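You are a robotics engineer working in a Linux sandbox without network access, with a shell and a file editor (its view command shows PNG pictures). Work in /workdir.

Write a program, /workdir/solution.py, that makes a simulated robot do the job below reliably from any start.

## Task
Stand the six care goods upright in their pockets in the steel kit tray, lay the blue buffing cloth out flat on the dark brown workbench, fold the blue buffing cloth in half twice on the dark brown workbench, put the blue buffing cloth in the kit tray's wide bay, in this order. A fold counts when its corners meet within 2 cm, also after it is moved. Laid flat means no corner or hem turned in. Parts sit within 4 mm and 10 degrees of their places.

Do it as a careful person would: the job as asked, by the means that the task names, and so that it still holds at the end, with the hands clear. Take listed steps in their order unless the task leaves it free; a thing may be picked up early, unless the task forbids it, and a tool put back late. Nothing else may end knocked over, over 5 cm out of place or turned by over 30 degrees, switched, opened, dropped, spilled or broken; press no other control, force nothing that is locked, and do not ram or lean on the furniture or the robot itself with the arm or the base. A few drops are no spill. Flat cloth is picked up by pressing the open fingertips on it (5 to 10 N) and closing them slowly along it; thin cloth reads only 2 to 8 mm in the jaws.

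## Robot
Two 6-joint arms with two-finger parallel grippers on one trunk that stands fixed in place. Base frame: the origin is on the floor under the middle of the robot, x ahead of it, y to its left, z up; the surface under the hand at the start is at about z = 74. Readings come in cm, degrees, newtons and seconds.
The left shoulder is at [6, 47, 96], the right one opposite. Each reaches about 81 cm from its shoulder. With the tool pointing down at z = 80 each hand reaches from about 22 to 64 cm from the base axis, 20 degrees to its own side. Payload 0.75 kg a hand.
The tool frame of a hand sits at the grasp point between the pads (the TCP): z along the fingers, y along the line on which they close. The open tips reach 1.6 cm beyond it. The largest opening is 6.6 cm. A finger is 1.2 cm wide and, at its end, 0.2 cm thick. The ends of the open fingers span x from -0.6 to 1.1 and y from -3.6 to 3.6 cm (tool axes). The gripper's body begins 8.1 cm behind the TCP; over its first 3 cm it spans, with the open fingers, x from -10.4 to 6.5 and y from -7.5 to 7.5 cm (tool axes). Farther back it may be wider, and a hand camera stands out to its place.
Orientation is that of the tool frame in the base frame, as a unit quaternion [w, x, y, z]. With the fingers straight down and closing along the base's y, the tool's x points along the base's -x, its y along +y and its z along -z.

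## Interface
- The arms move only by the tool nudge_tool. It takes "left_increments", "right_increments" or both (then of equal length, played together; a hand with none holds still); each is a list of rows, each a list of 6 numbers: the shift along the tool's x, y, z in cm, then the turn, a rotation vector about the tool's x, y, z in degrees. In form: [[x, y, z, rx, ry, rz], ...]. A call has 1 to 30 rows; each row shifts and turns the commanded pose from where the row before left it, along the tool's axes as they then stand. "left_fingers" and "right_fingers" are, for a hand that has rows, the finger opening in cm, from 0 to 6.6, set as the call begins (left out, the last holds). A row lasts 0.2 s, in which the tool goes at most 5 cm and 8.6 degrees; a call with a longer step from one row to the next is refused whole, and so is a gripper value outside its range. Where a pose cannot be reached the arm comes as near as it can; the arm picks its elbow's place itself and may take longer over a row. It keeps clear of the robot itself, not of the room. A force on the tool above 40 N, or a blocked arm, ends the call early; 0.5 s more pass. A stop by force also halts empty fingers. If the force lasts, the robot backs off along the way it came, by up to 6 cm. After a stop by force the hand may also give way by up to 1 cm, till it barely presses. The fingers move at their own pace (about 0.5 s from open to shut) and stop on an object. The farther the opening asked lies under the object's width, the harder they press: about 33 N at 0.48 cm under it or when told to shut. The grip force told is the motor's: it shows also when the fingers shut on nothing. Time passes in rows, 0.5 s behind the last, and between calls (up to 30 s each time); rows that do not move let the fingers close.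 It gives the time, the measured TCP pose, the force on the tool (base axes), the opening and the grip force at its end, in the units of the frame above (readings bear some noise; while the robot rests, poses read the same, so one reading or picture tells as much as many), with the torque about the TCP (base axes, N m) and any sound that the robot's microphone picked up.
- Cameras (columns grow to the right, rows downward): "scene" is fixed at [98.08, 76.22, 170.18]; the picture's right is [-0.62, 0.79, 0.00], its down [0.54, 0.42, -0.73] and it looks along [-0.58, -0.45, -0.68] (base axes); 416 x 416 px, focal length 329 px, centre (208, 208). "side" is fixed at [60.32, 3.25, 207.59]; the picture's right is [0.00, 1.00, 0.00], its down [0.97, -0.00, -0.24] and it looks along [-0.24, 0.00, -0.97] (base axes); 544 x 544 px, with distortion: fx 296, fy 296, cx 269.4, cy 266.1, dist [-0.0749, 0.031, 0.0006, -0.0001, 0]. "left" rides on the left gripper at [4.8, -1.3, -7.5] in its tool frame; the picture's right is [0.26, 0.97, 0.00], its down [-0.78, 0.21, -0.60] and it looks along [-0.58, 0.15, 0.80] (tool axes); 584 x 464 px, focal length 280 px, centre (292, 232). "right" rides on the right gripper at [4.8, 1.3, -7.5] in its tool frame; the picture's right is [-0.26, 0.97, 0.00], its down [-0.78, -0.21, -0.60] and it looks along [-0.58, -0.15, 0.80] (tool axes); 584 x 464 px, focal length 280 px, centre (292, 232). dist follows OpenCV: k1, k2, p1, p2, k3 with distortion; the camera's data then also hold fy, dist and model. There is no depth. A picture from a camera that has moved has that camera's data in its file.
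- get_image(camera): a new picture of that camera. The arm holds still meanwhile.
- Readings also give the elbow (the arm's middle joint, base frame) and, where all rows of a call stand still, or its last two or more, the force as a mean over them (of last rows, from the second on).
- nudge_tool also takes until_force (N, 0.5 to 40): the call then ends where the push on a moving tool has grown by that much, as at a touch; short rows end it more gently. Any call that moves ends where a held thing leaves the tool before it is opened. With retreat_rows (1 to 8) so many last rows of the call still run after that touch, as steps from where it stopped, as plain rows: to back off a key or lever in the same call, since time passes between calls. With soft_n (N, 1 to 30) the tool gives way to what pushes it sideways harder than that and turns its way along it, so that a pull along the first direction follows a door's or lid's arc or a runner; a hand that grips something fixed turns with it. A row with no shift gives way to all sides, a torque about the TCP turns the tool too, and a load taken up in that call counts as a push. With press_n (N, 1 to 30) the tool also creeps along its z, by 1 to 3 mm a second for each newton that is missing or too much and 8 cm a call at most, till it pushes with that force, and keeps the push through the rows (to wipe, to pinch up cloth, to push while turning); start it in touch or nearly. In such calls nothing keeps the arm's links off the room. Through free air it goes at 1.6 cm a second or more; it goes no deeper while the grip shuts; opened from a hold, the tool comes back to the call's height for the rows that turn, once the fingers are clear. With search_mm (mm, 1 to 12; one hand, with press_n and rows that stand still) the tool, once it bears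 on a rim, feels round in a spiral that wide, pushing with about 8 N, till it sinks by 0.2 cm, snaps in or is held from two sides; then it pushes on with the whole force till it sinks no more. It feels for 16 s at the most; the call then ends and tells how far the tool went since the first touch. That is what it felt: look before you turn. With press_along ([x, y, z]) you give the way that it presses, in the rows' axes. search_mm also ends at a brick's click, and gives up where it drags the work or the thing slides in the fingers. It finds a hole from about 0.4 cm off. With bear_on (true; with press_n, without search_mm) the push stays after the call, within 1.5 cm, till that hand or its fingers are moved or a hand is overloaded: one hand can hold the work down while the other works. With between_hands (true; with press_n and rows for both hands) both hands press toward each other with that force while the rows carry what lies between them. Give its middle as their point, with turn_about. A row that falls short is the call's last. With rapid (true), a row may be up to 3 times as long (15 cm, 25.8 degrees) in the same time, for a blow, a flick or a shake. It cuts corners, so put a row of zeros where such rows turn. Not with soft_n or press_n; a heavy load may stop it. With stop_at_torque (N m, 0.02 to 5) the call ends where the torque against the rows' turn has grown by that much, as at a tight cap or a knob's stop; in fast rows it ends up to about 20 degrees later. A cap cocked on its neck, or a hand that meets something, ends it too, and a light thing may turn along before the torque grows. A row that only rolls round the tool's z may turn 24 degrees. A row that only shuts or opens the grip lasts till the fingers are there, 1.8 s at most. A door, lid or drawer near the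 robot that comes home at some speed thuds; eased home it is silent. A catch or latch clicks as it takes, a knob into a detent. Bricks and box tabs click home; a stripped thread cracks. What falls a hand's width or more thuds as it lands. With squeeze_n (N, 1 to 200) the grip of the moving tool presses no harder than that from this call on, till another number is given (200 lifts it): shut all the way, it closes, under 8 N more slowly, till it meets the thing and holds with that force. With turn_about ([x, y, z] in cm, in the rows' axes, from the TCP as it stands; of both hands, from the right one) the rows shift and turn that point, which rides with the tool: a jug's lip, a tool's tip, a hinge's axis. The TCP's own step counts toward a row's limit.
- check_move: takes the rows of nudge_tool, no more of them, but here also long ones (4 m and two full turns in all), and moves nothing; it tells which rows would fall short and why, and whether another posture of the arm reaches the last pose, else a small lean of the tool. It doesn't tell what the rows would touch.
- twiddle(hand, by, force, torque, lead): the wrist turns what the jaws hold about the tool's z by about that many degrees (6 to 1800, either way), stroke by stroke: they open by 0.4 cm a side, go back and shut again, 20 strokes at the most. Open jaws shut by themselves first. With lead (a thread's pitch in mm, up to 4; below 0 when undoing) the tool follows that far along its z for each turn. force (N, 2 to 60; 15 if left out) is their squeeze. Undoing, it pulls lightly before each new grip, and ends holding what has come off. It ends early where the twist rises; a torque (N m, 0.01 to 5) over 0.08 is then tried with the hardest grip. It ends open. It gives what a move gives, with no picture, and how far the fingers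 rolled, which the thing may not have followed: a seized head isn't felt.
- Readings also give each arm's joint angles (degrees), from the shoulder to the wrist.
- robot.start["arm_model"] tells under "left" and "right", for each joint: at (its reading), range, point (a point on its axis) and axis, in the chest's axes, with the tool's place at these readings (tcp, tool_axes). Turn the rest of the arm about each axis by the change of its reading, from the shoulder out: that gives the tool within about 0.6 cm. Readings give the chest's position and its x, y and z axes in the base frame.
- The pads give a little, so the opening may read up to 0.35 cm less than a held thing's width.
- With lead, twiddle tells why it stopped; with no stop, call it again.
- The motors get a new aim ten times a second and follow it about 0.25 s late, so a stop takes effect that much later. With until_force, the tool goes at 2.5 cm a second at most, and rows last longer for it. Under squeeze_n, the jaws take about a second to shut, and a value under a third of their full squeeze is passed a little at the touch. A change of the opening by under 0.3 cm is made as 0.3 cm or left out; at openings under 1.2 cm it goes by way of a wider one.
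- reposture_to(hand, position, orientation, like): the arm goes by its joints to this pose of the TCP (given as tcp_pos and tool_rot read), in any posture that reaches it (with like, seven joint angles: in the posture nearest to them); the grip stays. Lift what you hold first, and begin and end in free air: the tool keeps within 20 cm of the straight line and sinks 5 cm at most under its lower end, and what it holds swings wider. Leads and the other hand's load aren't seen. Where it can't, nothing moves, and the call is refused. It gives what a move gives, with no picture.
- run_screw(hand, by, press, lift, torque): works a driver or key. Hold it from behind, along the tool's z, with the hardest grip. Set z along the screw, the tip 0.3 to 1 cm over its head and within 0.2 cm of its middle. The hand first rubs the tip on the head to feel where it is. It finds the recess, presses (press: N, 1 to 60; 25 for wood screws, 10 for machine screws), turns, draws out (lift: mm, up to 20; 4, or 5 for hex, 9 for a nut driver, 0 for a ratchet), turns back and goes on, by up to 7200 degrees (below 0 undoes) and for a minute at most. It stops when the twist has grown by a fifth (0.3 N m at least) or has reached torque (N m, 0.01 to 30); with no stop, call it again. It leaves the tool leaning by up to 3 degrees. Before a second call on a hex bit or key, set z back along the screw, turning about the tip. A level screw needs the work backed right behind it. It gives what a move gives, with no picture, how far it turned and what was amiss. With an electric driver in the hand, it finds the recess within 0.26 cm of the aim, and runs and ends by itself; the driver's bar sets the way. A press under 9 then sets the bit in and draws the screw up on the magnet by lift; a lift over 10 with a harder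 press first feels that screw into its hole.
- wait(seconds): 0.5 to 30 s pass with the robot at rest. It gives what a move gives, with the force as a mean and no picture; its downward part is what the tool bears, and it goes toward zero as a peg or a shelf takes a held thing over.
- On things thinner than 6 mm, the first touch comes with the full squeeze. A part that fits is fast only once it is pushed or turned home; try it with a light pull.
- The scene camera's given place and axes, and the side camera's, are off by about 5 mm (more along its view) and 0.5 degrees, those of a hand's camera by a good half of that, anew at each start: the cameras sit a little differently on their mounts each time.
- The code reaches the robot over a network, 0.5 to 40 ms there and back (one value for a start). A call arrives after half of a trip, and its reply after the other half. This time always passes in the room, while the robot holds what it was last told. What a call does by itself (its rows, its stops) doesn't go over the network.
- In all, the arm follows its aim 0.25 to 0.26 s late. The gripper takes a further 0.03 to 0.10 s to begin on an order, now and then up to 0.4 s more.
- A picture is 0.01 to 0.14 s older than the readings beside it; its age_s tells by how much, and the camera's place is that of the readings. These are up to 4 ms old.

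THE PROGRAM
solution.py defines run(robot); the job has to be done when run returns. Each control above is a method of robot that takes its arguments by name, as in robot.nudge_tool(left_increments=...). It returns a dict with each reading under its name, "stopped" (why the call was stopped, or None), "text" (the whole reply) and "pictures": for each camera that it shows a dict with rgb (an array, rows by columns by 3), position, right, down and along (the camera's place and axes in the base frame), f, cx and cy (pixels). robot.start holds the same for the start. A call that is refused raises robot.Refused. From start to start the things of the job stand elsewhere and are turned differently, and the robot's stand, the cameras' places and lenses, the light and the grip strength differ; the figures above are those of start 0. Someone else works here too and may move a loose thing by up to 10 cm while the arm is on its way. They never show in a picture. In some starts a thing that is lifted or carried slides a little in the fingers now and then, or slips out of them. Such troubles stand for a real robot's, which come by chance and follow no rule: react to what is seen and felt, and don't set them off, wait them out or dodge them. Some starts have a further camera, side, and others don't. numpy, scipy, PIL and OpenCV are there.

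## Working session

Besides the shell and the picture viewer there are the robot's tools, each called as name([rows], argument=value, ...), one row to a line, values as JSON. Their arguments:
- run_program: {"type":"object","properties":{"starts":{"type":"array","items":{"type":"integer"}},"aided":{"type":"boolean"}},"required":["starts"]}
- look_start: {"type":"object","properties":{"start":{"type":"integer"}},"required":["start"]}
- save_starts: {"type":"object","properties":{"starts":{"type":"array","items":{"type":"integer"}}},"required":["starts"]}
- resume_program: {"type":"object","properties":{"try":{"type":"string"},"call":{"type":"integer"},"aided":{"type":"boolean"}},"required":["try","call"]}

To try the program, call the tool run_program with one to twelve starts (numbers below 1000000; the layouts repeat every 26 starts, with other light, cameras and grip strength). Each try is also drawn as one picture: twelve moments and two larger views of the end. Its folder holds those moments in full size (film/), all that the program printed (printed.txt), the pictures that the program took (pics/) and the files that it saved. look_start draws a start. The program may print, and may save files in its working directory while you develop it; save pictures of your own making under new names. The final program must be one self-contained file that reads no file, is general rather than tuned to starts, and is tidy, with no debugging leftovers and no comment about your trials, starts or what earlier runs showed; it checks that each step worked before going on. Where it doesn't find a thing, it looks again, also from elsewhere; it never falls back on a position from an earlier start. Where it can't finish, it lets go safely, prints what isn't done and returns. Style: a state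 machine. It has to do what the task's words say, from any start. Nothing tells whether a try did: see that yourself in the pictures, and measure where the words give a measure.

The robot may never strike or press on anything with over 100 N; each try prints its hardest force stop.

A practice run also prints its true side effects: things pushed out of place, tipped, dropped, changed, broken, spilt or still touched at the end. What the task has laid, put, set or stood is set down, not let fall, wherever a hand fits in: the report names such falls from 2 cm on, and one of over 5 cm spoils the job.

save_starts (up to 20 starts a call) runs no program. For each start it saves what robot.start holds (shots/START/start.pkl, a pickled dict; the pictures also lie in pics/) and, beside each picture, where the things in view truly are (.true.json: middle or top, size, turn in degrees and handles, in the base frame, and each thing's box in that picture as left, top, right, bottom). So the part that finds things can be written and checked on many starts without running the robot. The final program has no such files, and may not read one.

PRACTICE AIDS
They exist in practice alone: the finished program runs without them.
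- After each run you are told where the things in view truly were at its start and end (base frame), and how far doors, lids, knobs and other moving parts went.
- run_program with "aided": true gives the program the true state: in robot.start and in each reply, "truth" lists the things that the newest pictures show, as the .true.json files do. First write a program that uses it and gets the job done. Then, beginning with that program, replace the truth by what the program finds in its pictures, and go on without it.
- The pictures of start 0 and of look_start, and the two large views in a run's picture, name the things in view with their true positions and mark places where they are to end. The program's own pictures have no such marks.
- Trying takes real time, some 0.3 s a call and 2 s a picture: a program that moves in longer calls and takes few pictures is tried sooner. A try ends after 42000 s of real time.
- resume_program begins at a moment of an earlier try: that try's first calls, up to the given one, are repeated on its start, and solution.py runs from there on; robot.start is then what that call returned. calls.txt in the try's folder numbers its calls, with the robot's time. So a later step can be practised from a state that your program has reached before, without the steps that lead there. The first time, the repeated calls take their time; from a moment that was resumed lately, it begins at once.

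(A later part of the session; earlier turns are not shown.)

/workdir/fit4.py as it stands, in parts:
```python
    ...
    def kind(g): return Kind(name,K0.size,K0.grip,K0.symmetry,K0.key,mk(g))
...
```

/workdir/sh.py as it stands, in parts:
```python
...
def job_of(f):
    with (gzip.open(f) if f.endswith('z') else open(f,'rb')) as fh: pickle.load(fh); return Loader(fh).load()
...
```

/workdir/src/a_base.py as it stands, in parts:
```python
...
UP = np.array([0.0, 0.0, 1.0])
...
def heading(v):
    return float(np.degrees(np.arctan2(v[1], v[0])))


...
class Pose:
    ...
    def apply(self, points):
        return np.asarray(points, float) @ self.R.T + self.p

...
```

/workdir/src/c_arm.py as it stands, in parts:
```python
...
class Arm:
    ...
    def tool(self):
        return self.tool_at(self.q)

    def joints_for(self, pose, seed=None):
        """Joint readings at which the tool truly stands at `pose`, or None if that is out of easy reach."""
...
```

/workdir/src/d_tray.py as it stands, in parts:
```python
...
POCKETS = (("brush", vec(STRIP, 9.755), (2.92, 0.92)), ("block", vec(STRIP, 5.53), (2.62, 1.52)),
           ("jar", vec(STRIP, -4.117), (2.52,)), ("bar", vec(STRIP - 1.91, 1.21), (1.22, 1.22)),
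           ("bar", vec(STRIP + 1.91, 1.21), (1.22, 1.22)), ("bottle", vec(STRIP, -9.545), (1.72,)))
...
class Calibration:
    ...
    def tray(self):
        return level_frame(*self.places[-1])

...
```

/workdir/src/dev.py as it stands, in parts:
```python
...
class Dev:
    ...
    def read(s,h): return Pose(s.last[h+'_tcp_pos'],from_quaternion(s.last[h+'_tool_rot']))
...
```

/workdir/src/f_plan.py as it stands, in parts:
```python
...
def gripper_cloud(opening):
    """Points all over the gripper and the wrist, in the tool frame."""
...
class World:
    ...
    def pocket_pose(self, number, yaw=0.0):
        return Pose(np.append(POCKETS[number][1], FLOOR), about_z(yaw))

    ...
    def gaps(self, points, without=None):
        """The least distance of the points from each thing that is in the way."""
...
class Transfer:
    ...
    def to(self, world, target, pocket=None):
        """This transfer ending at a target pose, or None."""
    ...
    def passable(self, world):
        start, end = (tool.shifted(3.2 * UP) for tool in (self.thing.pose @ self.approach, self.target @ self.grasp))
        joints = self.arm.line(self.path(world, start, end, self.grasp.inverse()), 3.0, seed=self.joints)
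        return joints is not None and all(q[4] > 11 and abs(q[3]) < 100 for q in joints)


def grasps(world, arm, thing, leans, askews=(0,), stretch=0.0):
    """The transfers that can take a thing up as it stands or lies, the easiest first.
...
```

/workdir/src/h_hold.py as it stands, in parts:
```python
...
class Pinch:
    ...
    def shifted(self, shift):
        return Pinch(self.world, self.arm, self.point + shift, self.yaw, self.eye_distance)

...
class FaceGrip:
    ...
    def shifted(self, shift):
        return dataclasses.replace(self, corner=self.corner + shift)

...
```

```bash
cd /workdir && ls runs/180_start32 | head -30; cat src/dev3.py
```

```text
calls.txt
ck_1010.pkz
ck_1020.pkz
ck_1048.pkz
ck_1084.pkz
ck_1095.pkz
ck_1127.pkz
ck_1163.pkz
ck_1204.pkz
ck_1247.pkz
ck_1284.pkz
ck_1313.pkz
ck_1354.pkz
ck_1364.pkz
ck_1392.pkz
ck_552.pkz
ck_573.pkz
ck_595.pkz
ck_614.pkz
ck_650.pkz
ck_673.pkz
ck_708.pkz
ck_748.pkz
ck_782.pkz
ck_823.pkz
ck_860.pkz
ck_900.pkz
ck_971.pkz
film
film.png


import pickle, time
LOG=[]; OUT=open('out.txt','w'); T0=time.time(); WHY=collections.Counter()
np.set_printoptions(linewidth=200,suppress=True,precision=2,legacy='1.25')
class Spy:
    def __init__(s,r): s.r=r; s.start=r.start; s.Refused=r.Refused; s.clock=r.start.get('clock',0); s.truth=r.start.get('truth'); s.n=0; s.last=r.start; s.aided='truth' in r.start; SPY.append(s)
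    def __getattr__(s,name):
        def call(**k):
            try: r=getattr(s.r,name)(**k)
            except s.Refused as e: P('REFUSED',name,str(e)[:200]); s.n+=1; raise
            s.n+=1; s.clock=r.get('clock',s.clock); s.truth=r.get('truth',s.truth); s.aided|='truth' in r
            if 'clock' in r: s.last=r
            extra={k:v for k,v in r.items() if k not in ('text','pictures','truth','stopped','clock','chest position','chest axes') and not k.startswith(('left_','right_')) and 'joints allow' not in k and 'stops so far' not in k}
            if extra and name!='get_image': P('EXTRA',name,str(extra)[:400])
            if r.get('stopped'): P('STOPPED',name,r['stopped'])
            return r
        return call
V={}; SPY=[]; JOBS=[]; GAUGE=[np.zeros(3)]
def P(*a): print('[%d %.0fs]'%(SPY[0].n,SPY[0].clock),*a,file=OUT,flush=True)
def true(name): return [t for t in (SPY[0].truth or []) if name in t['name']]
def CLOTH(tag,grip=None):
    if not SPY[0].aided: return
    cams=JOBS[0].body.fixed_cameras
    if grip is not None: JOBS[0].body.look(grip.arm); LOG[-1]['tag']=tag; cams=[None]+cams
    if tag=='decide': cams=[None]+cams
    TRUTH.clear()
    for cam in cams:
        if cam: SPY[0].get_image(camera=cam)
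        if true('blue'): break
    else: return P('TRUE',tag,'not seen')
    t=true('blue')[0]; tr=true('steel kit tray')
    if tr: GAUGE[0]=flat(JOBS[0].world.tray.p-tr[0]['centre'])
    c=np.array(t['own_corners'])+GAUGE[0]; d=np.sort(spatial.distance.pdist(c)); h=np.sort(spatial.distance.pdist(c[:,:2]))
    TRUTH[:]=[d,t]
    if tag in('down','FINAL','hang'):
        l=JOBS[0].world.tray.local(c); P('TRUE',tag,'x',(l[:,0]-BAY).round(1),'y',l[:,1].round(1),'z',(c[:,2]-FLOOR).round(1),'top',t['top_z'],'max %.1f'%d[-1])
    elif grip is None: P('TRUE',tag,'open',t['lies_open'],'top',t['top_z'],(c-BENCH*UP).round(1).tolist(),'gaps',d.round(1),'level %.1f'%h[-1])
    else: P('TRUE',tag,'in',((c-grip.hem)@grip.inward).round(1),'side',((c-grip.hem)@grip.side).round(1),'z',(c[:,2]-BENCH).round(1),'top',t['top_z'],'max %.1f'%d[-1])
VIEWS=[]; TRUTH=[]; OPT=eval('dict(%s)'%open('/workdir/opts.txt').read())
def EXTRA(job,point,tag='bay',ds=(26,30,34),clear=87):
    a=job.left; qs=list(itertools.islice(a.viewpoints(point,ds,clear),24)); got=qs[:1]
    while qs and len(got)<3: got.append(max(qs,key=lambda q:min(norm(a.camera_at(q)[0].p-a.camera_at(g)[0].p) for g in got)))
    for q in got: job.body.travel(a,q,fingers=OPEN); job.body.look(a); LOG[-1]['tag']=tag
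_decide=ClothJob.decide
def decide(s):
    r=_decide(s); P('VERDICT',r.__name__)
    if OPT.get('spots') and s.done>1:
        f,size=s.sheet.rectangle()
        if s.done==2:
            for a in s.arms:
                q=next(a.viewpoints(f.apply((0,a.sign*13,0.5)),(24,28,32),81),None); s.body.park(s.body.other(a))
                if q is not None: s.body.travel(a,q,fingers=OPEN); s.body.look(a); LOG[-1]['tag']='strip'
        else: s.body.park(s.right); EXTRA(s,f.p+UP,'quarter',(22,26,30),82)
    if TRUTH and OPT.get('gate'):
        d,t=TRUTH
        if r.__name__=='fold_again' and d[1]>2.3: P('GATE strip'); s.done=0; r=s.spread
        if r.__name__=='stow' and d[-1]>3.2: P('GATE quarter'); s.done=0; r=s.pull
    return None if OPT.get('once') and r.__name__ in('spread','pull') and s.attempts['first fold'] else r
ClothJob.decide=decide
_add=Sheet.add
def add(s,v):
    if not s.sharpness.any(): VIEWS.clear()
    VIEWS.append(v); _add(s,v)
Sheet.add=add
def SHOW(job):
    sheet=job.sheet; im=np.zeros(BENCH_CHART.shape+(3,),np.uint8); best=np.zeros(BENCH_CHART.shape)
    for v in VIEWS:
        s=sharpness(v,CLOTH_POINTS); b=s>best; im[b]=sample(v.rgb,v.project(CLOTH_POINTS))[b]; best[b]=s[b]
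    im=(255*(im/255.)**0.7).astype(np.uint8)
    for t in sheet.tips(): cv2.circle(im,tuple(np.round(BENCH_CHART.cells(t.place)).astype(int).tolist()),4,(255,0,0),1)
    im=cv2.getRectSubPix(im,(260,300),tuple(map(float,BENCH_CHART.cells(sheet.outline.mean(0))))).transpose(1,0,2)[::-1,::-1]
    cv2.imwrite('sheet_%04d.jpg'%SPY[0].n,np.ascontiguousarray(im[:,:,::-1])); P('  views',len(VIEWS))
_look=Body.look
def look(self,arm):
    v=_look(self,arm); v.n=SPY[0].n
    LOG.append(dict(n=SPY[0].n,side=arm.side,q=arm.q.copy(),pose=(v.pose.p,v.pose.R),mount=(arm.mount.p,arm.mount.R),opening=arm.opening,truth=SPY[0].truth,errors=arm.errors.copy(),tint=v.bench_tint))
    return v
Body.look=look
def dump(**k): pickle.dump(dict(log=LOG,start={a:b for a,b in SPY[0].start.items() if a!='pictures'},**k),open('log.pkl','wb'))
def bare_view(v):
    for k in ('smooth','shade','tint','tint_bounds','rgb'): v.__dict__.pop(k,None)
    v.likenesses={}; return v
class Saver(pickle.Pickler):
    def persistent_id(s,o):
        if isinstance(o,type) and globals().get(o.__name__) is o and o.__module__==Pose.__module__: return ('cls',o.__name__)
        if isinstance(o,Spy): return ('robot',)
        if isinstance(o,Kind): return ('kind',o.name)
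        if isinstance(o,np.ndarray) and o.shape[:2]==(464,584) and o.dtype==np.float32: return ('none',)
class Loader(pickle.Unpickler):
    def persistent_load(s,p): return None if p[0]=='none' else globals()[p[1]] if p[0]=='cls' else SPY[0] if p[0]=='robot' else KINDS[p[1]]
def mark(r): return [r['clock']]+list(r['left_tcp_pos'])+list(r['right_tcp_pos'])
def keep(job,state):
    import gzip
    with gzip.open('ck_%d.pkz'%SPY[0].n,'wb',1) as f:
        pickle.dump(dict(n=SPY[0].n,mark=mark(SPY[0].last),state=state),f); Saver(f).dump(job)
    P('KEPT',state)
def opener(f):
    import gzip
    return gzip.open(f,'rb') if f.endswith('z') else open(f,'rb')
def revive():
    import glob
    m=np.array(mark(SPY[0].start)); best=[]
    for f in glob.glob('/workdir/runs/*/ck_*.pk?'):
        h=pickle.load(opener(f)); d=np.abs(np.array(h['mark'])-m); best.append((d[0]*0.05+d[1:].sum(),f))
    d,f=min(best,key=lambda b:(round(b[0],2),[-ord(c) for c in b[1]]))
    with opener(f) as fh: h=pickle.load(fh); job=Loader(fh).load()
    (job.world.__dict__).setdefault('cramped',[]); job.__dict__.setdefault('holds',[]); hasattr(job,'hands') and (job.hands.__dict__.setdefault('calibration',job.job.calibration), job.hands.__dict__.setdefault('blanks',{}), job.hands.__dict__.setdefault('pinches',{}), job.__dict__.setdefault('missed',False), job.__dict__.setdefault('swept',{}), job.sheet and job.sheet.__dict__.setdefault('height',0.2)); SPY[0].n=h['n']; P('REVIVED',f,'%.2f'%d,h['state']); job.body.note(SPY[0].start)
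    if d>1.0:
        for arm in job.body.arms: job.body.synchronise(arm)
    return job,h['state']
KEEP={'chart_bench','fold_once','fold_again','stow','spread','groom','pull'}
def drive(job,state):
    while state:
        if state.__name__ in KEEP: keep(job,state.__name__)
        if state.__name__ in('spread','pull','turn_over') and time.time()-T0>OPT.get('real',1e9): return P('TIME')
        if state.__name__=='choose' and (not OPT.get('goods',1) or OPT.get('goods')=='auto' and job.world.tray.p[1]>39): return
        if state.__name__ in OPT.get('stop',()): return
        WHY.clear(); t=time.time()
        try: state=state()
        except Exception as trouble:
            import traceback; P('TROUBLE',state.__name__,trouble if isinstance(trouble,Trouble) else 'Error '+traceback.format_exc()); state=job.recover(state)
        if WHY: P('  why',dict(WHY))
Machine.run=drive
def variant():
    L=open('/workdir/variants.txt').read().strip().split('\n'); open('/workdir/variants.txt','w').write('\n'.join(L[1:]+L[:1])); P('VARIANT',L[0]); return eval('dict(%s)'%L[0])
def main(robot):
    if robot.start['clock']<1:
        job=Job(robot); JOBS.append(job); job.run(job.wake); state='finish'
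    else:
        job,state=revive(); JOBS.append(job); V.update(variant())
        for k in V:
            if k.isupper() and len(k)>1: setattr(FaceGrip,k,V[k])
    if isinstance(job,Job):
        job=ClothJob(job); state='chart_bench'
    job.run(getattr(job,V.get('state',state))); g=job.job; g.run(g.survey); g.run(g.withdraw); P('END',job.done,g.undone(),dict(job.attempts))
def run(robot):
    robot=Spy(robot)
    try: main(robot)
    except Exception:
        import traceback; P(traceback.format_exc()); print('EXC')
    P('real',time.time()-T0)
    dump()
```

```bash
cd /workdir && cat src/c_arm.py
```

```text
# ---------------------------------------------------------------- arms

class Trouble(Exception):
    """A step did not go as planned; the job looks again and decides anew."""


class Slip(Trouble):
    """A call ended early: what was held left the hand, or the hand met something."""


def box_points(xs, ys, zs):
    return np.array([(x, y, z) for x in xs for y in ys for z in zs], float)


def finger_points(side, opening):
    """Corners of one finger in the tool frame."""
    sections = ((TIP, -0.25, 0.95, 0.0, 0.2), (-3.1, -1.85, 1.9, 0.3, 2.2), (-5.9, -2.8, 2.7, 0.3, 2.4))
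    return np.vstack([box_points((x0, x1), (side * (opening / 2 + y0), side * (opening / 2 + y1)), (z,))
                      for z, x0, x1, y0, y1 in sections])


GRIPPER = np.vstack([finger_points(-1, OPEN), finger_points(1, OPEN),
                     box_points((-10.4, 6.5), (-7.5, 7.5), (-8.1, -11.1))])


def finger_edges(opening):
    """Points on the fingertips' outline as the hand's camera sees it: points, tangents, outward directions."""
    rows = []
    for side in (-1, 1):
        y = opening / 2 + 0.013
        for start, along, length, outward in (
                (vec(0.855, side * y, TIP), vec(-1, 0, 0), 1.015, vec(0, -side, 0)),
                (vec(-0.16, side * y, TIP), vec(-0.341, side * 0.089, -1), 4.5, vec(0, -side, 0)),
                (vec(0.855, side * (y + 0.153), TIP), vec(0.202, side * 0.427, -1), 3.5, vec(1, 0, 0))):
            rows += [(start + along * length * share, unit(along), outward) for share in np.linspace(0.15, 0.85, 14)]
    return [np.array(column) for column in zip(*rows)]


class Arm:
    """One arm: where it is read, where it truly is, and what to command to bring it somewhere.

    `errors` are the calibrated faults of the chain from the base to the camera: six joint offsets,
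    the last link's shift and turn, and the base's shift and tilt."""

    ERROR_SPREAD = vec(1.2, 0.8, 0.5, 3, 3, 3, 0.3, 0.3, 0.4, 0.35, 0.35, 0.35, 0.9, 0.9, 0.4, 0.7, 0.7)
    JOINT_MARGIN = vec(5, 0.7, 5, 5, 5, 5)
    JOINT_PLAY = vec(0.08, 0.08, 0.08, 0.2, 0.25, 0.3)

    def __init__(self, side, start):
        self.side = side
        self.sign = 1 if side == "left" else -1
        chest = Pose(start["chest position"], Rotation.from_matrix(np.array(start["chest axes"]).T).as_matrix())
        self.model = Kinematics(start["arm_model"][side], chest)
        self.shoulder = self.model.shoulder
        self.note(start)
        self.given_mount = self.read.inverse() @ View(start["pictures"][side]).pose
        self.mount = self.given_mount
        self.errors = np.zeros(len(self.ERROR_SPREAD))
        self.command, self.aim, self.goal = self.read, self.q.copy(), self.q.copy()
        self.drift = np.zeros(6)
        self.give = np.column_stack([(0, 0.16, 0.19, 0.5, 0.5, 0), (0.24, 0.55, 0.45, 0.17, 0.15, 0.23)])
        self.give_doubt = [np.diag(vec(sag, 0.15) ** 2) for sag in (0.01, 0.04, 0.04, 0.3, 0.3, 0.01)]

    def note(self, reply):
        self.read = Pose(reply[self.side + "_tcp_pos"], from_quaternion(reply[self.side + "_tool_rot"]))
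        joints = np.array(reply[self.side + "_joint angles"])[self.model.used]
        finer = self.model.inverse(self.read, joints)
        self.q = finer if finer is not None and np.abs(finer - joints).max() < 0.5 else joints
        self.force = np.array(reply[self.side + "_wrist_force"], float)
        self.opening = reply[self.side + "_opening"]
        self.grip = reply[self.side + "_gripper_force"]

    # true poses

    def base_fault(self, errors):
        tilt = turn([errors[15], errors[16], 0.0])
        return Pose(errors[12:15] + self.shoulder - tilt @ self.shoulder, tilt)

    def camera_at(self, q, errors=None):
        """The camera's true pose at joint readings q, and its twist for a unit of each error."""
        errors = self.errors if errors is None else errors
        tool, points, axes = self.model.chain(q + errors[:6])
        camera = tool @ self.given_mount.moved(errors[6:12])
        spin = lambda axes, about: np.vstack([np.radians(np.cross(axes, camera.p - about)).T, axes.T])
        slide = lambda axes: np.vstack([axes.T, np.zeros((3, 3))])
        slope = np.hstack([spin(axes, points), slide(tool.R.T), spin(tool.R.T, camera.p),
                           slide(np.eye(3)), spin(np.eye(3)[:2], self.shoulder)])
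        return self.base_fault(errors) @ camera, slope

    def last_link(self):
        return self.given_mount.moved(self.errors[6:12]) @ self.mount.inverse()

    def tool_at(self, q):
        return self.base_fault(self.errors) @ self.model.forward(q + self.errors[:6]) @ self.last_link()

    @property
    def tool(self):
        return self.tool_at(self.q)

    def joints_for(self, pose, seed=None):
        """Joint readings at which the tool truly stands at `pose`, or None if that is out of easy reach."""
        plain = self.base_fault(self.errors).inverse() @ pose @ self.last_link().inverse()
        q = self.model.solve(plain, (self.goal if seed is None else seed) + self.errors[:6])
        if q is None:
            return None
        q = q - self.errors[:6]
        low, high = self.model.limits.T + np.outer((1, -1), self.JOINT_MARGIN)
        easy = (q > low).all() and (q < high).all() and q[2] > 18 and q[4] > 8 and abs(q[3]) < 110 + 1.5 * np.clip(q[4] - 15, 0, 17)
        return q if easy else None

    def viewpoints(self, point, distances, clear=85.0):
        """Joints at which the camera looks at a point from behind the fingers, the nearest and steepest first."""
        outward = heading(point - self.shoulder)
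        for distance, yaw, lean in itertools.product(distances, (0, -50, 50, -100, 100), (0, 12, 24, -15)):
            R = pointing_down(outward + yaw, lean)
            tool = Pose(point - R @ self.mount.apply(distance * unit((0, -0.28, 1))), R)
            q = self.joints_for(tool, np.zeros(6))
            if q is not None and tool.apply(GRIPPER)[:, 2].min() > clear and tool.p[0] > 22:
                yield q

    # sag and friction

    def loads(self, q):
        """Rough gravity torque on each joint."""
        tool, points, axes = self.model.chain(q)
        masses = ((0.8, (points[1] + points[2]) / 2, 1), (0.6, (points[2] + points[4]) / 2, 2),
                  (0.9, points[4] + (tool.p - points[4]) * 0.42 - tool.R[:, 0], 5))
        torque = np.zeros(6)
        for mass, centre, last in masses:
            lever = np.cross(centre - points[:last + 1], UP)
            torque[:last + 1] -= 0.0981 * mass * (lever * axes[:last + 1]).sum(1)
        return torque

    def aim_for(self, q, drift):
        """Joint command that brings the joints to q, when they last moved the way of `drift` (-1 to 1)."""
        return q - self.give[:, 0] * self.loads(q) + self.give[:, 1] * drift

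    def learn_give(self, moved):
        """Refine sag and friction from where the joints came to rest in free air."""
        loads = self.loads(self.q)
        for i in np.flatnonzero(moved & (np.abs(self.drift) > 0.95)):
            feature = vec(loads[i], -self.drift[i])
            doubt = self.give_doubt[i]
            gain = doubt @ feature / (feature @ doubt @ feature + 0.25 ** 2)
            self.give[i] += gain * np.clip(self.q[i] - self.aim[i] - self.give[i] @ feature, -0.8, 0.8)
            self.give_doubt[i] = doubt - np.outer(gain, feature @ doubt)

    def row_to(self, aim):
        """The row that takes the command to the joint aim, or as far toward it as a row can go."""
        twist = self.command.twist_to(self.model.forward(aim))
        aim = self.aim + (aim - self.aim) / max(1, norm(twist[:3]) / 4.8, norm(twist[3:]) / 8.2)
        pose = self.model.forward(aim)
        step = self.command.inverse() @ pose
        self.command, self.aim = pose, aim
        return [float(v) for v in (*step.p, *turn_of(step.R))]

    def rows_along(self, joints):
        rows = []
        for q in joints:
            self.drift = np.clip(self.drift + (q - self.goal) / 0.15, -1, 1)
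            self.goal = q
            rows.append(self.row_to(self.aim_for(q, self.drift)))
        return rows

    def line(self, poses, step, count=None, seed=None):
        """Joints along straight lines from the present goal through the poses, or None."""
        q = self.goal if seed is None else seed
        here, joints = self.tool_at(q), []
        for pose in poses:
            pieces = count or self.pieces(here, pose, step)
            for share in np.arange(1, pieces + 1) / pieces:
                q, before = self.joints_for(here.toward(pose, share), q), q
                if q is None or np.abs(q - before).max() > 40:
                    return None
                joints.append(q)
            here = pose
        return joints

    @staticmethod
    def pieces(here, there, step):
        twist = here.twist_to(there)
        return max(1, int(np.ceil(max(norm(twist[:3]) / step, norm(twist[3:]) / min(7.0, 3.5 * step)))))

    def sweep(self, q, seed=None):
        """Joints along a straight line in joint space, in steps that a row allows."""
        start = self.goal if seed is None else seed
        probes = [self.model.forward(start + (q - start) * share) for share in np.linspace(0, 1, 7)]
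        count = 6 * max(norm(a.twist_to(b)[:3]) / 3.8 for a, b in zip(probes, probes[1:]))
        count = int(np.ceil(max(count, 6 * max(norm(a.twist_to(b)[3:]) / 7 for a, b in zip(probes, probes[1:])), 1)))
        return [start + (q - start) * share for share in np.arange(1, count + 1) / count]


class Body:
    """The robot: moves of one or both arms, grips and pictures."""

    def __init__(self, robot):
        self.robot = robot
        self.left, self.right = Arm("left", robot.start), Arm("right", robot.start)
        self.arms = (self.left, self.right)
        self.fixed_cameras = [name for name in ("side", "scene") if name in robot.start["pictures"]]
        self.bench_tints = {}

    def other(self, arm):
        return self.right if arm is self.left else self.left

    def note(self, reply):
        for arm in self.arms:
            arm.note(reply)

    def synchronise(self, arm, lift=0.0):
        """Make the command a known pose again, close to where the arm stands."""
        for rise in (lift, lift + 1.5, lift + 4.0):
            q = arm.model.inverse(arm.read.shifted(rise * UP), arm.q)
            if q is None:
                continue
            aim = arm.aim_for(q, np.zeros(6))
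            pose = arm.model.forward(aim)
            like = np.insert(aim, 2, 0.0).tolist()
            try:
                self.note(self.robot.reposture_to(hand=arm.side, position=pose.p.tolist(),
                                                  orientation=to_quaternion(pose.R), like=like))
            except self.robot.Refused:
                continue
            arm.command, arm.aim, arm.goal, arm.drift = pose, aim, q, np.zeros(6)
            return
        arm.goal, arm.drift = arm.q.copy(), np.zeros(6)
        arm.aim = arm.aim_for(arm.q, arm.drift)
        arm.command = arm.model.forward(arm.aim)

    def send(self, rows, fingers=None, **options):
        """Play rows, given for each arm, together; raises Slip if a call ends early."""
        length = max(len(own) for own in rows.values())
        for first in range(0, length, 30):
            call = dict(options)
            for arm, own in rows.items():
                call[arm.side + "_increments"] = (own + [[0.0] * 6] * (length - len(own)))[first:first + 30]
                if fingers is not None:
                    call[arm.side + "_fingers"] = float(fingers)
            try:
                reply = self.robot.nudge_tool(**call)
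                self.note(reply)
                stopped = reply["stopped"] or next((key for key in reply if "out of reach" in key), None)
            except self.robot.Refused as refusal:
                stopped = str(refusal)
            if stopped:
                for arm in rows:
                    self.synchronise(arm, 0.5)
                raise Slip(stopped)

    def follow(self, joints, fingers=None, free=True, **options):
        """Take each arm along its list of joint readings."""
        if any(path is None for path in joints.values()):
            raise Trouble("the hand cannot go there")
        before = {arm: arm.q for arm in joints}
        self.send({arm: arm.rows_along(path) for arm, path in joints.items()}, fingers, **options)
        if free:
            for arm in joints:
                arm.learn_give(np.abs(arm.q - before[arm]) > 1.5)

    def move(self, arm, poses, step=3.0, fingers=None, free=True):
        """Take the tool along straight lines through the poses."""
        self.follow({arm: arm.line(poses, step)}, fingers, free)

    def move_both(self, poses, step=3.0, fingers=None, free=True):
        """Take several tools along straight lines through their poses, in step with each other."""
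        joints = {arm: [arm.goal] for arm in poses}
        for stage in zip(*poses.values()):
            count = max(arm.pieces(arm.tool_at(joints[arm][-1]), pose, step) for arm, pose in zip(poses, stage))
            for arm, pose in zip(poses, stage):
                part = arm.line([pose], step, count, joints[arm][-1])
                if part is None:
                    raise Trouble("the %s hand cannot go there" % arm.side)
                joints[arm] += part
        self.follow({arm: path[1:] for arm, path in joints.items()}, fingers, free)

    def travel(self, arm, q, clear=87.0, fingers=None):
        """Swing the arm by its joints to q, raising it on the way so that the gripper stays above `clear`."""
        if q is None:
            raise Trouble("the %s hand cannot go there" % arm.side)
        lowest = lambda joints: arm.tool_at(joints).apply(GRIPPER)[:, 2].min()
        clear = min(clear, lowest(arm.goal) - 0.3, lowest(q) - 0.3)
        for raised in (0, 6, 12, 18, 26, 36):
            middle = (arm.goal + q) / 2 - vec(0, raised, 0, 0, 0, 0)
            path = arm.sweep(middle) + arm.sweep(q, middle) if raised else arm.sweep(q)
            if min(lowest(joints) for joints in path) >= clear:
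                break
        self.follow({arm: path}, fingers)

    def park(self, arm):
        """Take the hand up and out to its own side."""
        pose = Pose(vec(24, 66 * arm.sign, 106), pointing_down(45 * arm.sign))
        if norm(arm.tool.p - pose.p) > 5:
            self.rise(arm)
            self.travel(arm, arm.joints_for(pose, np.zeros(6)))

    def rise(self, arm, clear=85.0):
        """Lift the hand straight up until the whole gripper is above `clear`."""
        tool = arm.tool_at(arm.goal)
        lacking = clear - tool.apply(GRIPPER)[:, 2].min()
        if lacking > 0.5:
            joints = arm.line([tool.shifted(lacking * UP)], 2.5) or arm.sweep(arm.goal - vec(0, lacking * 1.2, 0, 0, 0, 0))
            self.follow({arm: joints}, free=False)

    def settle(self, arms, tolerance, tries=4):
        """Work against friction until each tool is within `tolerance` of its goal."""
        for _ in range(tries):
            rows = {}
            for arm in arms:
                miss = arm.goal - arm.q
                if norm(arm.tool.apply([0, 0, 3]) - arm.tool_at(arm.goal).apply([0, 0, 3])) > tolerance:
                    turned = (np.abs(miss) > 0.12) & (miss * arm.drift < 0)
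                    wanted = np.where(turned, np.sign(miss), arm.drift)
                    aim = arm.aim + np.clip(miss, -3, 3) * 0.9 + 0.6 * arm.give[:, 1] * (wanted - arm.drift)
                    arm.drift = wanted
                    rows[arm] = [arm.row_to(aim)]
            if not rows:
                return
            self.send(rows)

    def fingers(self, arms, opening, **options):
        """Open or shut the fingers, with the joints eased first so that the jolt does not move them on."""
        for arm in arms:
            arm.drift = np.zeros(6)
        self.send({arm: [arm.row_to(arm.aim_for(arm.goal, arm.drift))] for arm in arms})
        self.set_fingers(arms, opening, **options)

    def set_fingers(self, arms, opening, **options):
        self.send({arm: [[0.0] * 6] for arm in arms}, opening, **options)

    def wait(self, seconds):
        self.note(self.robot.wait(seconds=seconds))

    def picture(self, camera):
        view = View(self.robot.get_image(camera=camera)["pictures"][camera])
        tints = self.bench_tints.setdefault(camera, [])
        if len(tints) < 12:
            tints += [tint for tint in [view.measure_bench()] if tint is not None]
        if tints:
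            view.bench_tint = np.median(tints, axis=0)
        return view

    def look(self, arm):
        """A picture from a hand's camera at its calibrated pose, with the fingers masked."""
        view = self.picture(arm.side)
        view.q = arm.q.copy()
        view.pose = arm.camera_at(arm.q)[0]
        tool = arm.tool
        for side in (-1, 1):
            view.hide(tool.apply(finger_points(side, arm.opening)), 18 if arm.mount is arm.given_mount else 6)
        return view


def fit_mount(arm, views):
    """The camera's true place on the gripper, from the open fingers' outline in several pictures."""
    view = copy.copy(views[0])
    brightest = np.percentile([v.shade for v in views], 80, axis=0).astype(np.float32)
    points, tangents, outward = finger_edges(OPEN)
    fault = np.zeros(6)
    for reach in (24, 14, 8, 4, 3):
        view.pose = arm.given_mount.moved(fault)
        pixels, normals = view.normals(points, tangents, outward)
        steps, values = profiles(brightest, pixels, normals, reach + 1)
        offsets, found = peaks(steps[1:-1], values[:, 2:] - values[:, :-2], 0.05, 0.4, np.diff(np.exp(values))[:, 1:])
        edges = pixels + offsets[:, None] * normals

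        def misses(x):
            seen = view.pixels(arm.given_mount.moved(x).local(points))
            return ((seen - edges) * normals).sum(1)[found] / (reach / 4)

        fault = robust_fit(misses, fault, spread(0.3, 0.3, 0.4, 0.3, 0.3, 0.3))[0]
    return arm.given_mount.moved(fault)
```

```bash
cd /workdir && cat an.py | head -60; cat sh.py | head -60; cat src/e_goods.py | head -120
```

```text
import sys,pickle,json,glob,os
for _f in sorted(glob.glob('/workdir/src/[a-z]_*.py')): exec(compile(open(_f).read(),_f,'exec'))
np.set_printoptions(linewidth=200,suppress=True,precision=2)
def load(d):
    st,log=pickle.load(open(f'runs/{d}/log.pkl','rb'))
    chest=Pose(st['chest position'],np.array(st['chest axes']).T)
    K={h:Kinematics(st['arm_model'][h],chest) for h in('left','right')}
    return st,log,K
def rd(r,h): return Pose(r[h+'_tcp_pos'],from_quaternion(r[h+'_tool_rot']))
def shot(s):
    st=pickle.load(open(f'shots/{s}/start.pkl','rb')); th={}
    for f in sorted(glob.glob(f'shots/{s}/pics/*.true.json')):
        for t in json.load(open(f))['things']: th[(t['name'],tuple(t.get('centre',t.get('top'))))]=t
    return st,list(th.values())
def named(th,n): return [t for t in th if t['name']==n]
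def save(f,rgb): cv2.imwrite('v/'+f,np.ascontiguousarray(rgb[:,:,::-1]),[cv2.IMWRITE_JPEG_QUALITY,92])
def grid(ims,cols):
    ims=list(ims)
    while len(ims)%cols: ims.append(ims[0]*0)
    return np.vstack([np.hstack(ims[i:i+cols]) for i in range(0,len(ims),cols)])
def hand_views(d,want=lambda e:True):
    L=pickle.load(open(f'runs/{d}/log.pkl','rb')); out=[]
    fs=sorted([f[:-4] for f in glob.glob(f'runs/{d}/pics/*.png') if f.endswith(('_left.png','_right.png'))],key=lambda f:int(os.path.basename(f).split('_')[0]))
    fs=fs[-len(L['log']):]
    for e,f in zip(L['log'],fs):
        assert f.endswith(e["side"])
        if not want(e): continue
        j=json.load(open(f+'.json')); j['rgb']=cv2.imread(f+'.png')[:,:,::-1]
        v=View(j); v.given=v.pose; v.pose=Pose(*e['pose']); v.q=e['q']; v.e=e; v.bench_tint=e.get('tint',v.bench_tint); v.f=f; v.n=e['n']; v.side=e['side']
        v.tool=v.pose@Pose(*e['mount']).inverse()
        for side in(-1,1): v.hide(v.tool.apply(finger_points(side,e['opening'])),6)
        out.append(v)
    return L,out
TRUE={'bottle':'polish bottle','jar':'wax jar','bar':'buffing bar','block':'scouring block','brush':'hand brush'}
def draw(im,v,t,col=(0,255,255),k=1,off=(0,0)):
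    for c,_,px in t.drawn(v): cv2.polylines(im,[np.round(((px+0.5-off)*k-0.5)*16).astype(np.int32)],True,col,1,cv2.LINE_AA,4)
def crop(v,ts,size=260,r=6.0,c=None):
    c=ts[0].middle if c is None else c; p=v.project(c); r=v.focal[0]*r/v.pose.local(c)[2]; k=size/2/r; off=p+0.5-r
    im=cv2.warpAffine(v.rgb,np.array([[k,0,(0.5-off[0])*k-0.5],[0,k,(0.5-off[1])*k-0.5]]),(size,size),flags=cv2.INTER_CUBIC)
    im=(255*(im/255.)**0.75).astype(np.uint8)
    for t in ts: draw(im,v,t,k=k,off=off)
    return im
exec(open('an.py').read())
import re,gzip
def P(*a): pass
WHY=collections.Counter()
class Loader(pickle.Unpickler):
    def persistent_load(s,p): return None if p[0] in('none','robot') else globals()[p[1]] if p[0]=='cls' else KINDS[p[1]]
def job_of(f):
    with (gzip.open(f) if f.endswith('z') else open(f,'rb')) as fh: pickle.load(fh); return Loader(fh).load()
def sheets(d):
    L,vs=hand_views(d); world=job_of(sorted(glob.glob('runs/%s/ck_*.pkz'%d),key=os.path.getmtime)[-1]).world; true=None
    for l in open('runs/%s/out.txt'%d):
        m=re.match(r'\[(\d+) .*TRUE decide open (\S+) top (\S+) (\[\[.*\]\])',l)
        if m: true=(float(m[2]),float(m[3]),np.array(eval(m[4]))+BENCH*UP)
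        m=re.match(r'\[(\d+) .* views (\d+)',l)
        if m:
            s=Sheet(world); s.n=int(m[1]); s.true=true; s.run=d; s.views=[v for v in vs if v.n<=s.n][-int(m[2]):]
            for v in s.views: s.add(v)
            yield s
def mosaic(sheet,r=27,k=1.3,lines=(),text=''):
    im=np.zeros(BENCH_CHART.shape+(3,),np.uint8); best=np.zeros(BENCH_CHART.shape)
    for v in sheet.views:
        s=sharpness(v,CLOTH_POINTS); b=s>best; im[b]=sample(v.rgb,v.project(CLOTH_POINTS))[b]; best[b]=s[b]
    im=(255*(im/255.)**0.7).astype(np.uint8); px=lambda p:tuple(np.round(BENCH_CHART.cells(p)).astype(int).tolist())
    for t in sheet.tips(): cv2.circle(im,px(t.place),4,(255,0,0),1)
    if sheet.true:
        for c in sheet.true[2]: cv2.circle(im,px(c),1,(255,255,0),2)
    for i,(a,b) in enumerate(lines): cv2.line(im,px(a),px(b),((0,255,0),(255,0,255))[i>0],1)
    im=cv2.getRectSubPix(im,(int(r*8),int(r*10)),tuple(map(float,BENCH_CHART.cells(sheet.rectangle()[0].p)))).transpose(1,0,2)[::-1,::-1]
    im=cv2.resize(np.ascontiguousarray(im),None,fx=k,fy=k); cv2.putText(im,'%s/%d %s'%(sheet.run.replace('_start','.'),sheet.n,text),(2,12),0,0.42,(255,255,0)); return im


# ---------------------------------------------------------------- the goods

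PAD = vec(0.35, 0.0, 0.6)


def block_points(half_x, half_y, low, high, radius):
    """A box with rounded edges."""
    bulges = [unit(v) for v in box_points((0, 1), (0, 1), (0, 1))[1:]]
    core = vec(half_x, half_y, (high - low) / 2) - radius
    return np.array([signs * (core + radius * bulge) + (low + high) / 2 * UP
                     for signs in box_points((-1, 1), (-1, 1), (-1, 1)) for bulge in bulges])


def round_points(*rings):
    """A turned shape from (radius, height) rings."""
    return np.array([radius * direction(angle) + z * UP for radius, z in rings for angle in range(0, 360, 10)])


def solid_distances(points, half, round_about_z=False):
    """Signed distances from a box or cylinder about the origin."""
    beyond = np.abs(points) - half
    if round_about_z:
        beyond = np.column_stack([np.hypot(points[:, 0], points[:, 1]) - half[0], beyond[:, 2]])
    return np.linalg.norm(np.maximum(beyond, 0), axis=1) + np.minimum(beyond.max(1), 0)


class Kind:
    """A sort of good: convex coloured parts stacked along z from its foot."""

    def __init__(self, name, size, grips, symmetry, key, parts, squeeze=32):
        self.name, self.size, self.symmetry, self.key, self.parts = name, vec(*size), symmetry, key, parts
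        self.squeeze = squeeze
        self.grip, self.high_grip = grips
        self.points = np.vstack([points for _, points in parts])
        self.middle = size[2] / 2 * UP

    def postures(self, upright):
        """The ways it can rest on the bench."""
        if upright:
            return [about_z(yaw) for yaw in range(0, self.symmetry or 1, 15)]
        tips = [(0, 90, 0)] + [(90, 0, 0)] * (self.symmetry == 180) + [(180, 0, 0)] * (self.name in ("jar", "brush"))
        return [about_z(yaw) @ turn(tip) for tip in tips for yaw in range(0, 360, 20)]


KINDS = {kind.name: kind for kind in (
    Kind("brush", (5.6, 1.6, 5.0), (3.3, 3.4), 180, "cream",
         [("wood", block_points(2.8, 0.8, 0, 3.5, 0.25)), ("cream", block_points(2.55, 0.62, 3.5, 5.0, 0.02))]),
    Kind("block", (5.0, 2.8, 4.6), (3.4, 3.8), 180, "pink", [("pink", block_points(2.5, 1.4, 0, 4.6, 0.35))]),
    Kind("jar", (4.9, 4.9, 4.0), (3.35, 3.45), 0, "yellow",
         [("yellow", round_points((2.31, 0), (2.41, 0.1), (2.41, 2.9))), (None, round_points((2.45, 2.9), (2.45, 3.98))),
          ("yellow", round_points((2.0, 4.0)))]),
    Kind("bar", (2.2, 2.2, 6.2), (4.7, 5.3), 90, "green", [("green", block_points(1.1, 1.1, 0, 6.2, 0.2))]),
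    Kind("bottle", (3.2, 3.2, 8.8), (4.4, 5.6), 0, "red",
         [("white", round_points((1.3, 0), (1.51, 0.09), (1.6, 0.3), (1.6, 2.6))),
          ("red", round_points((1.6, 2.6), (1.6, 5.6))), ("white", round_points((1.6, 5.6), (1.6, 6.15), (0.8, 7.1))),
          ("red", round_points((1.07, 7.3), (1.07, 8.7), (0.97, 8.8)))], squeeze=22))}


class Thing:
    """One good at a pose; `pocket` is the number of the pocket that it stands in, `checked` once it was seen there."""

    def __init__(self, kind, pose, pocket=None, checked=False):
        self.kind, self.pose, self.pocket, self.checked = kind, pose, pocket, checked
        self.score, self.sharpness, self.sunk = 0.0, 0.0, FOAM - FLOOR

    @property
    def middle(self):
        return self.pose.apply(self.kind.middle)

    @property
    def points(self):
        return self.pose.apply(self.kind.points)

    @property
    def upright(self):
        return self.pose.R[2, 2] > 0.9

    def at(self, pose):
        """A thing like it at another pose; in a pocket, the foam hides it up to the height that it has `sunk`."""
        thing = Thing(self.kind, pose, self.pocket)
        thing.sunk = FOAM - pose.p[2]
        return thing

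    def distances(self, points):
        """How far each point is from its body."""
        return solid_distances(self.pose.local(points) - self.kind.middle, self.kind.size / 2, not self.kind.symmetry)

    def drawn(self, view):
        """Its parts as the camera sees them, the farthest first: colour, outline corners (own frame) and their pixels."""
        eye = self.pose.local(view.pose.p)[2]
        drawn = []
        for colour, points in sorted(self.kind.parts, key=lambda part: -abs(part[1][:, 2].mean() - eye)
                                     + np.ptp(part[1][:, 2]) / 2):
            if self.pocket is not None:
                points = np.maximum(points, (-9, -9, self.sunk))
            pixels = view.project(self.pose.apply(points))
            hull = cv2.convexHull(pixels.astype(np.float32), returnPoints=False)[:, 0]
            drawn.append((colour, points[hull], pixels[hull]))
        return drawn

    def agreement(self, view):
        """How well its colours fill its outline and end there, from 0 to 1."""
        drawn = self.drawn(view)
        corners = np.vstack([pixels for _, _, pixels in drawn])
        margin = int(3 + 0.08 * np.ptp(corners, axis=0).max())
        low, high = (np.clip(edge, 0, view.size).astype(int) for edge in (corners.min(0) - margin, corners.max(0) + margin))
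        if (high - low < 3).any():
            return 0.0
        window = np.s_[low[1]:high[1], low[0]:high[0]]
        labels = np.zeros((high - low)[::-1], np.uint8)
        for number, (_, _, pixels) in enumerate(drawn, 1):
            cv2.fillConvexPoly(labels, np.round((pixels - low) * 16).astype(np.int32), number, shift=4)
        shown = view.hidden[window] == 0
        ring = (cv2.dilate(labels, np.ones((2 * margin + 1,) * 2, np.uint8)) > 0) & (labels == 0) & shown
        area = matched = 0.0
        for number, (colour, _, _) in enumerate(drawn, 1):
            if colour:
                inside = (labels == number) & shown
```

```bash
cd /workdir && cat > t2.py <<'E'
exec(open('sh.py').read())
for r,f in (('32','ck_552'),('39',None)):
    fs=sorted(glob.glob('runs/180_start%s/ck_*.pkz'%r),key=lambda f:int(re.findall(r'ck_(\d+)',f)[0]))
    j=job_of(fs[0]); j=getattr(j,'job',j); w=j.world; arm=j.left
    b=[t for t in w.things if t.kind.name=='bottle'][0]; print(r,b.middle,b.pocket,w.tray.p,heading(w.tray.R[:,0]),arm.errors)
    gs=grasps(w,arm,b,(0,10,20)); print(len(gs),[(g.lean,round(g.cost,2)) for g in gs[:10]])
    n=[i for i,p in enumerate(POCKETS) if p[0]=='bottle'][0]
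    for g in gs[:1]:
        for yaw in range(0,360,15):
            t=w.tray@w.pocket_pose(n,yaw); tool=t@g.grasp
            q=arm.joints_for(tool,np.zeros(6)); tr=g.to(w,t,n)
            print(yaw,None if q is None else q.round(0),q is not None and arm.joints_for(tool.shifted(8*UP),q) is not None,w.gaps(tool.apply(gripper_cloud(g.loose)),b),tr and (round(tr.cost,1),tr.passable(w)))
E
python3 t2.py 2>&1 | cut -c1-220
```

```text
32 [54.17 25.2  78.4 ] None [32.39 25.75  0.  ] -87.7777988971146 [ 0.    0.03 -0.29  2.19 -0.34 -2.7  -0.14  0.12 -0.11 -0.11  0.14  0.03 -0.    0.    0.26  0.03  0.24]
63 [(0, np.float64(0.01)), (0, np.float64(0.06)), (0, np.float64(0.09)), (0, np.float64(0.13)), (0, np.float64(0.16)), (0, np.float64(0.21)), (0, np.float64(0.24)), (0, np.float64(0.28)), (0, np.float64(0.31)), (0, np.fl
0 [ 37.   1. 152.  -3.  27. -75.] True [ 3.8   1.    1.4  -1.47 70.58 28.93 12.12  9.48  0.48  5.71  5.55] None
15 [ 37.   1. 152.  -3.  27. -60.] True [ 3.8   1.    1.4  -2.83 70.4  29.33 12.86  9.88  0.41  5.56  5.74] None
30 [ 37.   1. 151.  -3.  28. -45.] True [ 3.8   1.    1.4  -3.31 70.96 30.67 13.55 10.01  0.5   5.84  5.68] None
45 [ 37.   2. 151.  -3.  28. -30.] True [ 3.8   1.    1.4  -2.57 72.26 31.22 12.33  9.66  0.37  5.58  5.33] None
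60 [ 36.   2. 151.  -3.  28. -16.] True [ 3.8   1.    1.4  -0.87 71.39 29.74 10.54  8.91  0.52  5.3   5.43] None
75 [ 36.   2. 151.  -3.  28.  -1.] True [ 3.8   1.    1.4  -0.03 70.55 28.9   9.79  8.53  0.95  5.54  6.05] None
90 [ 36.   2. 151.  -3.  28.  14.] True [ 3.8   1.    1.4  -0.13 70.37 29.71  9.8   8.53  1.52  6.08  6.9 ] None
105 [ 36.   2. 151.  -3.  28.  29.] True [ 3.8   1.09  1.4  -1.75 71.31 32.2  10.55  8.78  2.04  6.9   6.9 ] None
120 [ 36.   2. 151.  -2.  28.  44.] True [ 3.8   1.14  1.4  -3.06 72.97 33.89 11.12  8.95  2.4   6.9   6.9 ] None
135 [ 35.   1. 151.  -2.  28.  58.] True [ 3.8   1.08  1.4  -3.24 75.44 34.38 10.12  8.65  1.84  6.9   6.57] None
150 [ 35.   1. 151.  -2.  28.  73.] True [ 3.8   1.    1.4  -2.22 75.07 33.42  9.74  8.52  1.3   6.64  5.85] None
165 [ 35.   1. 152.  -2.  28.  88.] True [ 3.8   1.    1.4  -1.17 74.08 32.43  9.92  8.56  0.76  5.77  5.41] None
180 [ 35.   1. 152.  -2.  27. 103.] True [ 3.8   1.    1.4  -1.48 73.85 32.2  11.15  9.23  0.42  5.33  5.34] None
195 [ 35.   1. 152.  -2.  27. 118.] True [ 3.8   1.    1.4  -3.18 74.27 33.53 12.87  9.75  0.39  5.43  5.81] None
210 [ 35.   1. 152.  -2.  27. 133.] True [ 3.8   1.    1.4  -5.7  75.52 35.06 13.55 10.04  0.51  5.8   5.71] None
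225 [ 35.   1. 152.  -2.  27. 148.] True [ 3.8   1.    1.4  -6.72 77.12 35.88 12.5   9.75  0.39  5.61  5.55] None
240 [ 36.   1. 152.  -2.  27. 164.] True [ 3.8   1.    1.4  -5.46 76.09 34.44 12.01  9.41  0.58  5.61  5.89] None
255 None False [ 3.8   1.    1.4  -4.42 74.82 33.17 12.04  9.43  1.03  5.99  6.65] None
270 [  36.    1.  152.   -2.   27. -166.] True [ 3.8   1.    1.4  -4.73 74.02 32.37 12.6   9.84  1.64  6.63  7.48] None
285 [  36.    1.  152.   -2.   27. -151.] True [ 3.8   1.09  1.4  -6.3  73.98 32.58 13.94 10.83  2.21  7.41  7.72] None
300 [  37.    1.  152.   -2.   27. -135.] True [ 3.8   1.14  1.4  -6.52 74.49 33.89 14.66 11.26  2.56  7.76  7.68] None
315 [  37.    1.  152.   -2.   27. -120.] True [ 3.8   1.08  1.4  -4.58 75.74 34.38 13.38 10.48  2.    7.67  7.18] None
330 [  37.    1.  152.   -2.   27. -105.] True [ 3.8   1.    1.4  -2.22 74.16 32.51 12.31  9.6   1.41  7.27  6.37] None
345 [ 37.   1. 152.  -2.  27. -90.] True [ 3.8   1.    1.4  -1.17 72.07 30.42 11.97  9.39  0.85  6.33  5.82] None
39 [56.48 34.89 78.4 ] None [33.07 28.48  0.  ] -91.65268012761273 [ 0.01 -0.33 -0.12 -0.31  0.02 -0.36 -0.11  0.04  0.44  0.1   0.13  0.   -0.   -0.    0.39  0.15  0.68]
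63 [(0, np.float64(0.0)), (0, np.float64(0.07)), (0, np.float64(0.08)), (0, np.float64(0.15)), (0, np.float64(0.15)), (0, np.float64(0.22)), (0, np.float64(0.23)), (0, np.float64(0.3)), (0, np.float64(0.3)), (0, np.float
0 [ 27.   1. 152.  -0.  27. -61.] True [ 3.8   1.    1.4  -3.53 72.55 35.44 13.52  9.98  0.5   5.83  5.66] None
15 [ 26.   1. 152.  -0.  27. -46.] True [ 3.8   1.    1.4  -3.89 73.76 35.72 12.25  9.65  0.36  5.55  5.33] None
30 [ 26.   1. 152.  -0.  27. -31.] True [ 3.8   1.    1.4  -3.   73.54 34.62 10.47  8.88  0.53  5.3   5.45] None
45 [ 26.   1. 152.  -0.  27. -16.] True [ 3.8   1.    1.4  -1.27 72.52 33.59  9.78  8.53  0.97  5.56  6.1 ] None
60 [ 26.   1. 152.  -0.  27.  -2.] True [ 3.8   1.    1.4  -0.37 72.15 34.71  9.81  8.53  1.55  6.12  6.9 ] None
75 [ 26.   1. 152.  -0.  27.  13.] True [ 3.8   1.09  1.4  -0.85 72.9  34.5  10.6   8.8   2.07  6.9   6.9 ] None
90 [ 25.   1. 152.   0.  27.  28.] True [ 3.8   1.13  1.4  -2.51 74.47 34.79 11.09  8.94  2.37  6.9   6.9 ] None
105 [ 25.   1. 152.   0.  27.  43.] True [ 3.8   1.09  1.4  -3.73 76.94 36.08 10.08  8.65  1.82  6.9   6.52] None
120 [ 25.   1. 152.   0.  27.  57.] True [ 3.8   1.    1.4  -3.77 77.23 36.05  9.74  8.52  1.27  6.59  5.82] None
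135 [ 25.   1. 153.   0.  27.  72.] True [ 3.8   1.    1.4  -2.61 76.24 34.84  9.95  8.57  0.74  5.74  5.4 ] None
150 [ 25.   1. 153.   0.  26.  87.] True [ 3.8   1.    1.4  -1.71 75.73 34.58 11.25  9.27  0.41  5.32  5.35] None
165 [ 25.   0. 153.   0.  26. 102.] True [ 3.8   1.    1.4  -2.19 75.97 35.14 12.93  9.77  0.4   5.44  5.8 ] None
180 [ 25.   0. 153.   0.  26. 118.] True [ 3.8   1.    1.4  -3.97 76.94 36.71 13.51 10.02  0.51  5.81  5.69] None
195 [ 25.   0. 153.   0.  26. 133.] True [ 3.8   1.    1.4  -6.46 78.54 39.18 12.45  9.71  0.4   5.6   5.56] None
210 [ 25.   0. 153.   0.  26. 148.] True [ 3.8   1.    1.4  -7.28 78.44 39.47 11.99  9.4   0.6   5.63  5.92] None
225 [ 26.   0. 153.   0.  26. 163.] True [ 3.8   1.    1.4  -5.86 76.98 38.06 12.05  9.43  1.06  6.02  6.69] None
240 None False [ 3.8   1.    1.4  -4.95 75.99 37.06 12.65  9.88  1.67  6.67  7.49] None
255 [  26.    0.  153.   -0.   26. -166.] True [ 3.8   1.09  1.4  -5.44 75.76 37.16 14.   10.87  2.23  7.42  7.73] None
270 [  26.    0.  153.   -0.   26. -151.] True [ 3.8   1.13  1.4  -7.02 76.18 38.5  14.61 11.24  2.53  7.75  7.66] None
285 [  26.    0.  153.   -0.   26. -136.] True [ 3.8   1.09  1.4  -6.98 77.43 39.07 13.3  10.44  1.98  7.66  7.13] None
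300 [  27.    0.  153.   -0.   26. -121.] True [ 3.8   1.    1.4  -4.78 76.6  37.67 12.28  9.58  1.38  7.22  6.34] None
315 [  27.    0.  153.   -0.   26. -105.] True [ 3.8   1.    1.4  -2.61 74.23 35.31 11.96  9.38  0.82  6.29  5.8 ] None
330 [ 27.   1. 153.  -0.  26. -90.] True [ 3.8   1.    1.4  -1.71 72.82 33.9  12.14  9.49  0.47  5.69  5.55] None
345 [ 27.   1. 153.  -0.  27. -76.] True [ 3.8   1.    1.4  -2.19 72.26 33.92 12.93  9.89  0.41  5.57  5.76] None
```

```bash
cd /workdir && ls bak; grep -n "columns" -r bak/*/f_plan.py | grep "np.hypot" | cut -c1-200
```

```text
g_hold_038.py
q3.py
src_012
src_013
src_152
src_169
src_174
src_178
src_179
v2
bak/src_152/f_plan.py:152:        columns = np.maximum(np.hypot(points[:, 0] - 6, np.abs(points[:, 1]) - 47) - 14, points[:, 2] - 98)
bak/src_169/f_plan.py:152:        columns = np.maximum(np.hypot(points[:, 0] - 6, np.abs(points[:, 1]) - 47) - 14, points[:, 2] - 98)
bak/src_174/f_plan.py:152:        columns = np.maximum(np.hypot(points[:, 0] - 6, np.abs(points[:, 1]) - 47) - 14, points[:, 2] - 98)
bak/src_178/f_plan.py:152:        columns = np.maximum(np.hypot(points[:, 0] - 6, np.abs(points[:, 1]) - 47) - 14, points[:, 2] - 98)
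bak/src_179/f_plan.py:152:        columns = np.maximum(np.hypot(points[:, 0] - 6, np.abs(points[:, 1]) - 47) - 14, points[:, 2] - 98)
```

```bash
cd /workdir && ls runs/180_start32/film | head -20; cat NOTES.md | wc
```

```text
00_0s.png
01_49s.png
02_128s.png
03_206s.png
04_317s.png
05_486s.png
06_750s.png
07_928s.png
08_1146s.png
09_1418s.png
10_1845s.png
11_2178s.png
     99    3231   19032
```

```bash
cd /workdir && python3 - <<'E'
import cv2,numpy as np
a=cv2.imread('runs/180_start32/film/02_128s.png'); b=cv2.imread('runs/180_start32/film/00_0s.png'); print(a.shape)
cv2.imwrite('v/a.jpg',np.hstack([a,b]))
E
grep -n "PLATE_FRONT" -r bak/src_013/*.py bak/v2/* | cut -c1-200 | head
```

```text
(400, 640, 3)
bak/src_013/f_plan.py:6:PLATE_FRONT, PLATE_TOP = 18.3, 84.0
bak/src_013/f_plan.py:117:        gaps = [points[:, 2] - BENCH, walls, foam, np.maximum(points[:, 0] - PLATE_FRONT, points[:, 2] - PLATE_TOP),
bak/v2/f_plan.py:6:PLATE_FRONT, PLATE_TOP = 18.3, 84.0
bak/v2/f_plan.py:117:        gaps = [points[:, 2] - BENCH, walls, foam, np.maximum(points[:, 0] - PLATE_FRONT, points[:, 2] - PLATE_TOP),
```

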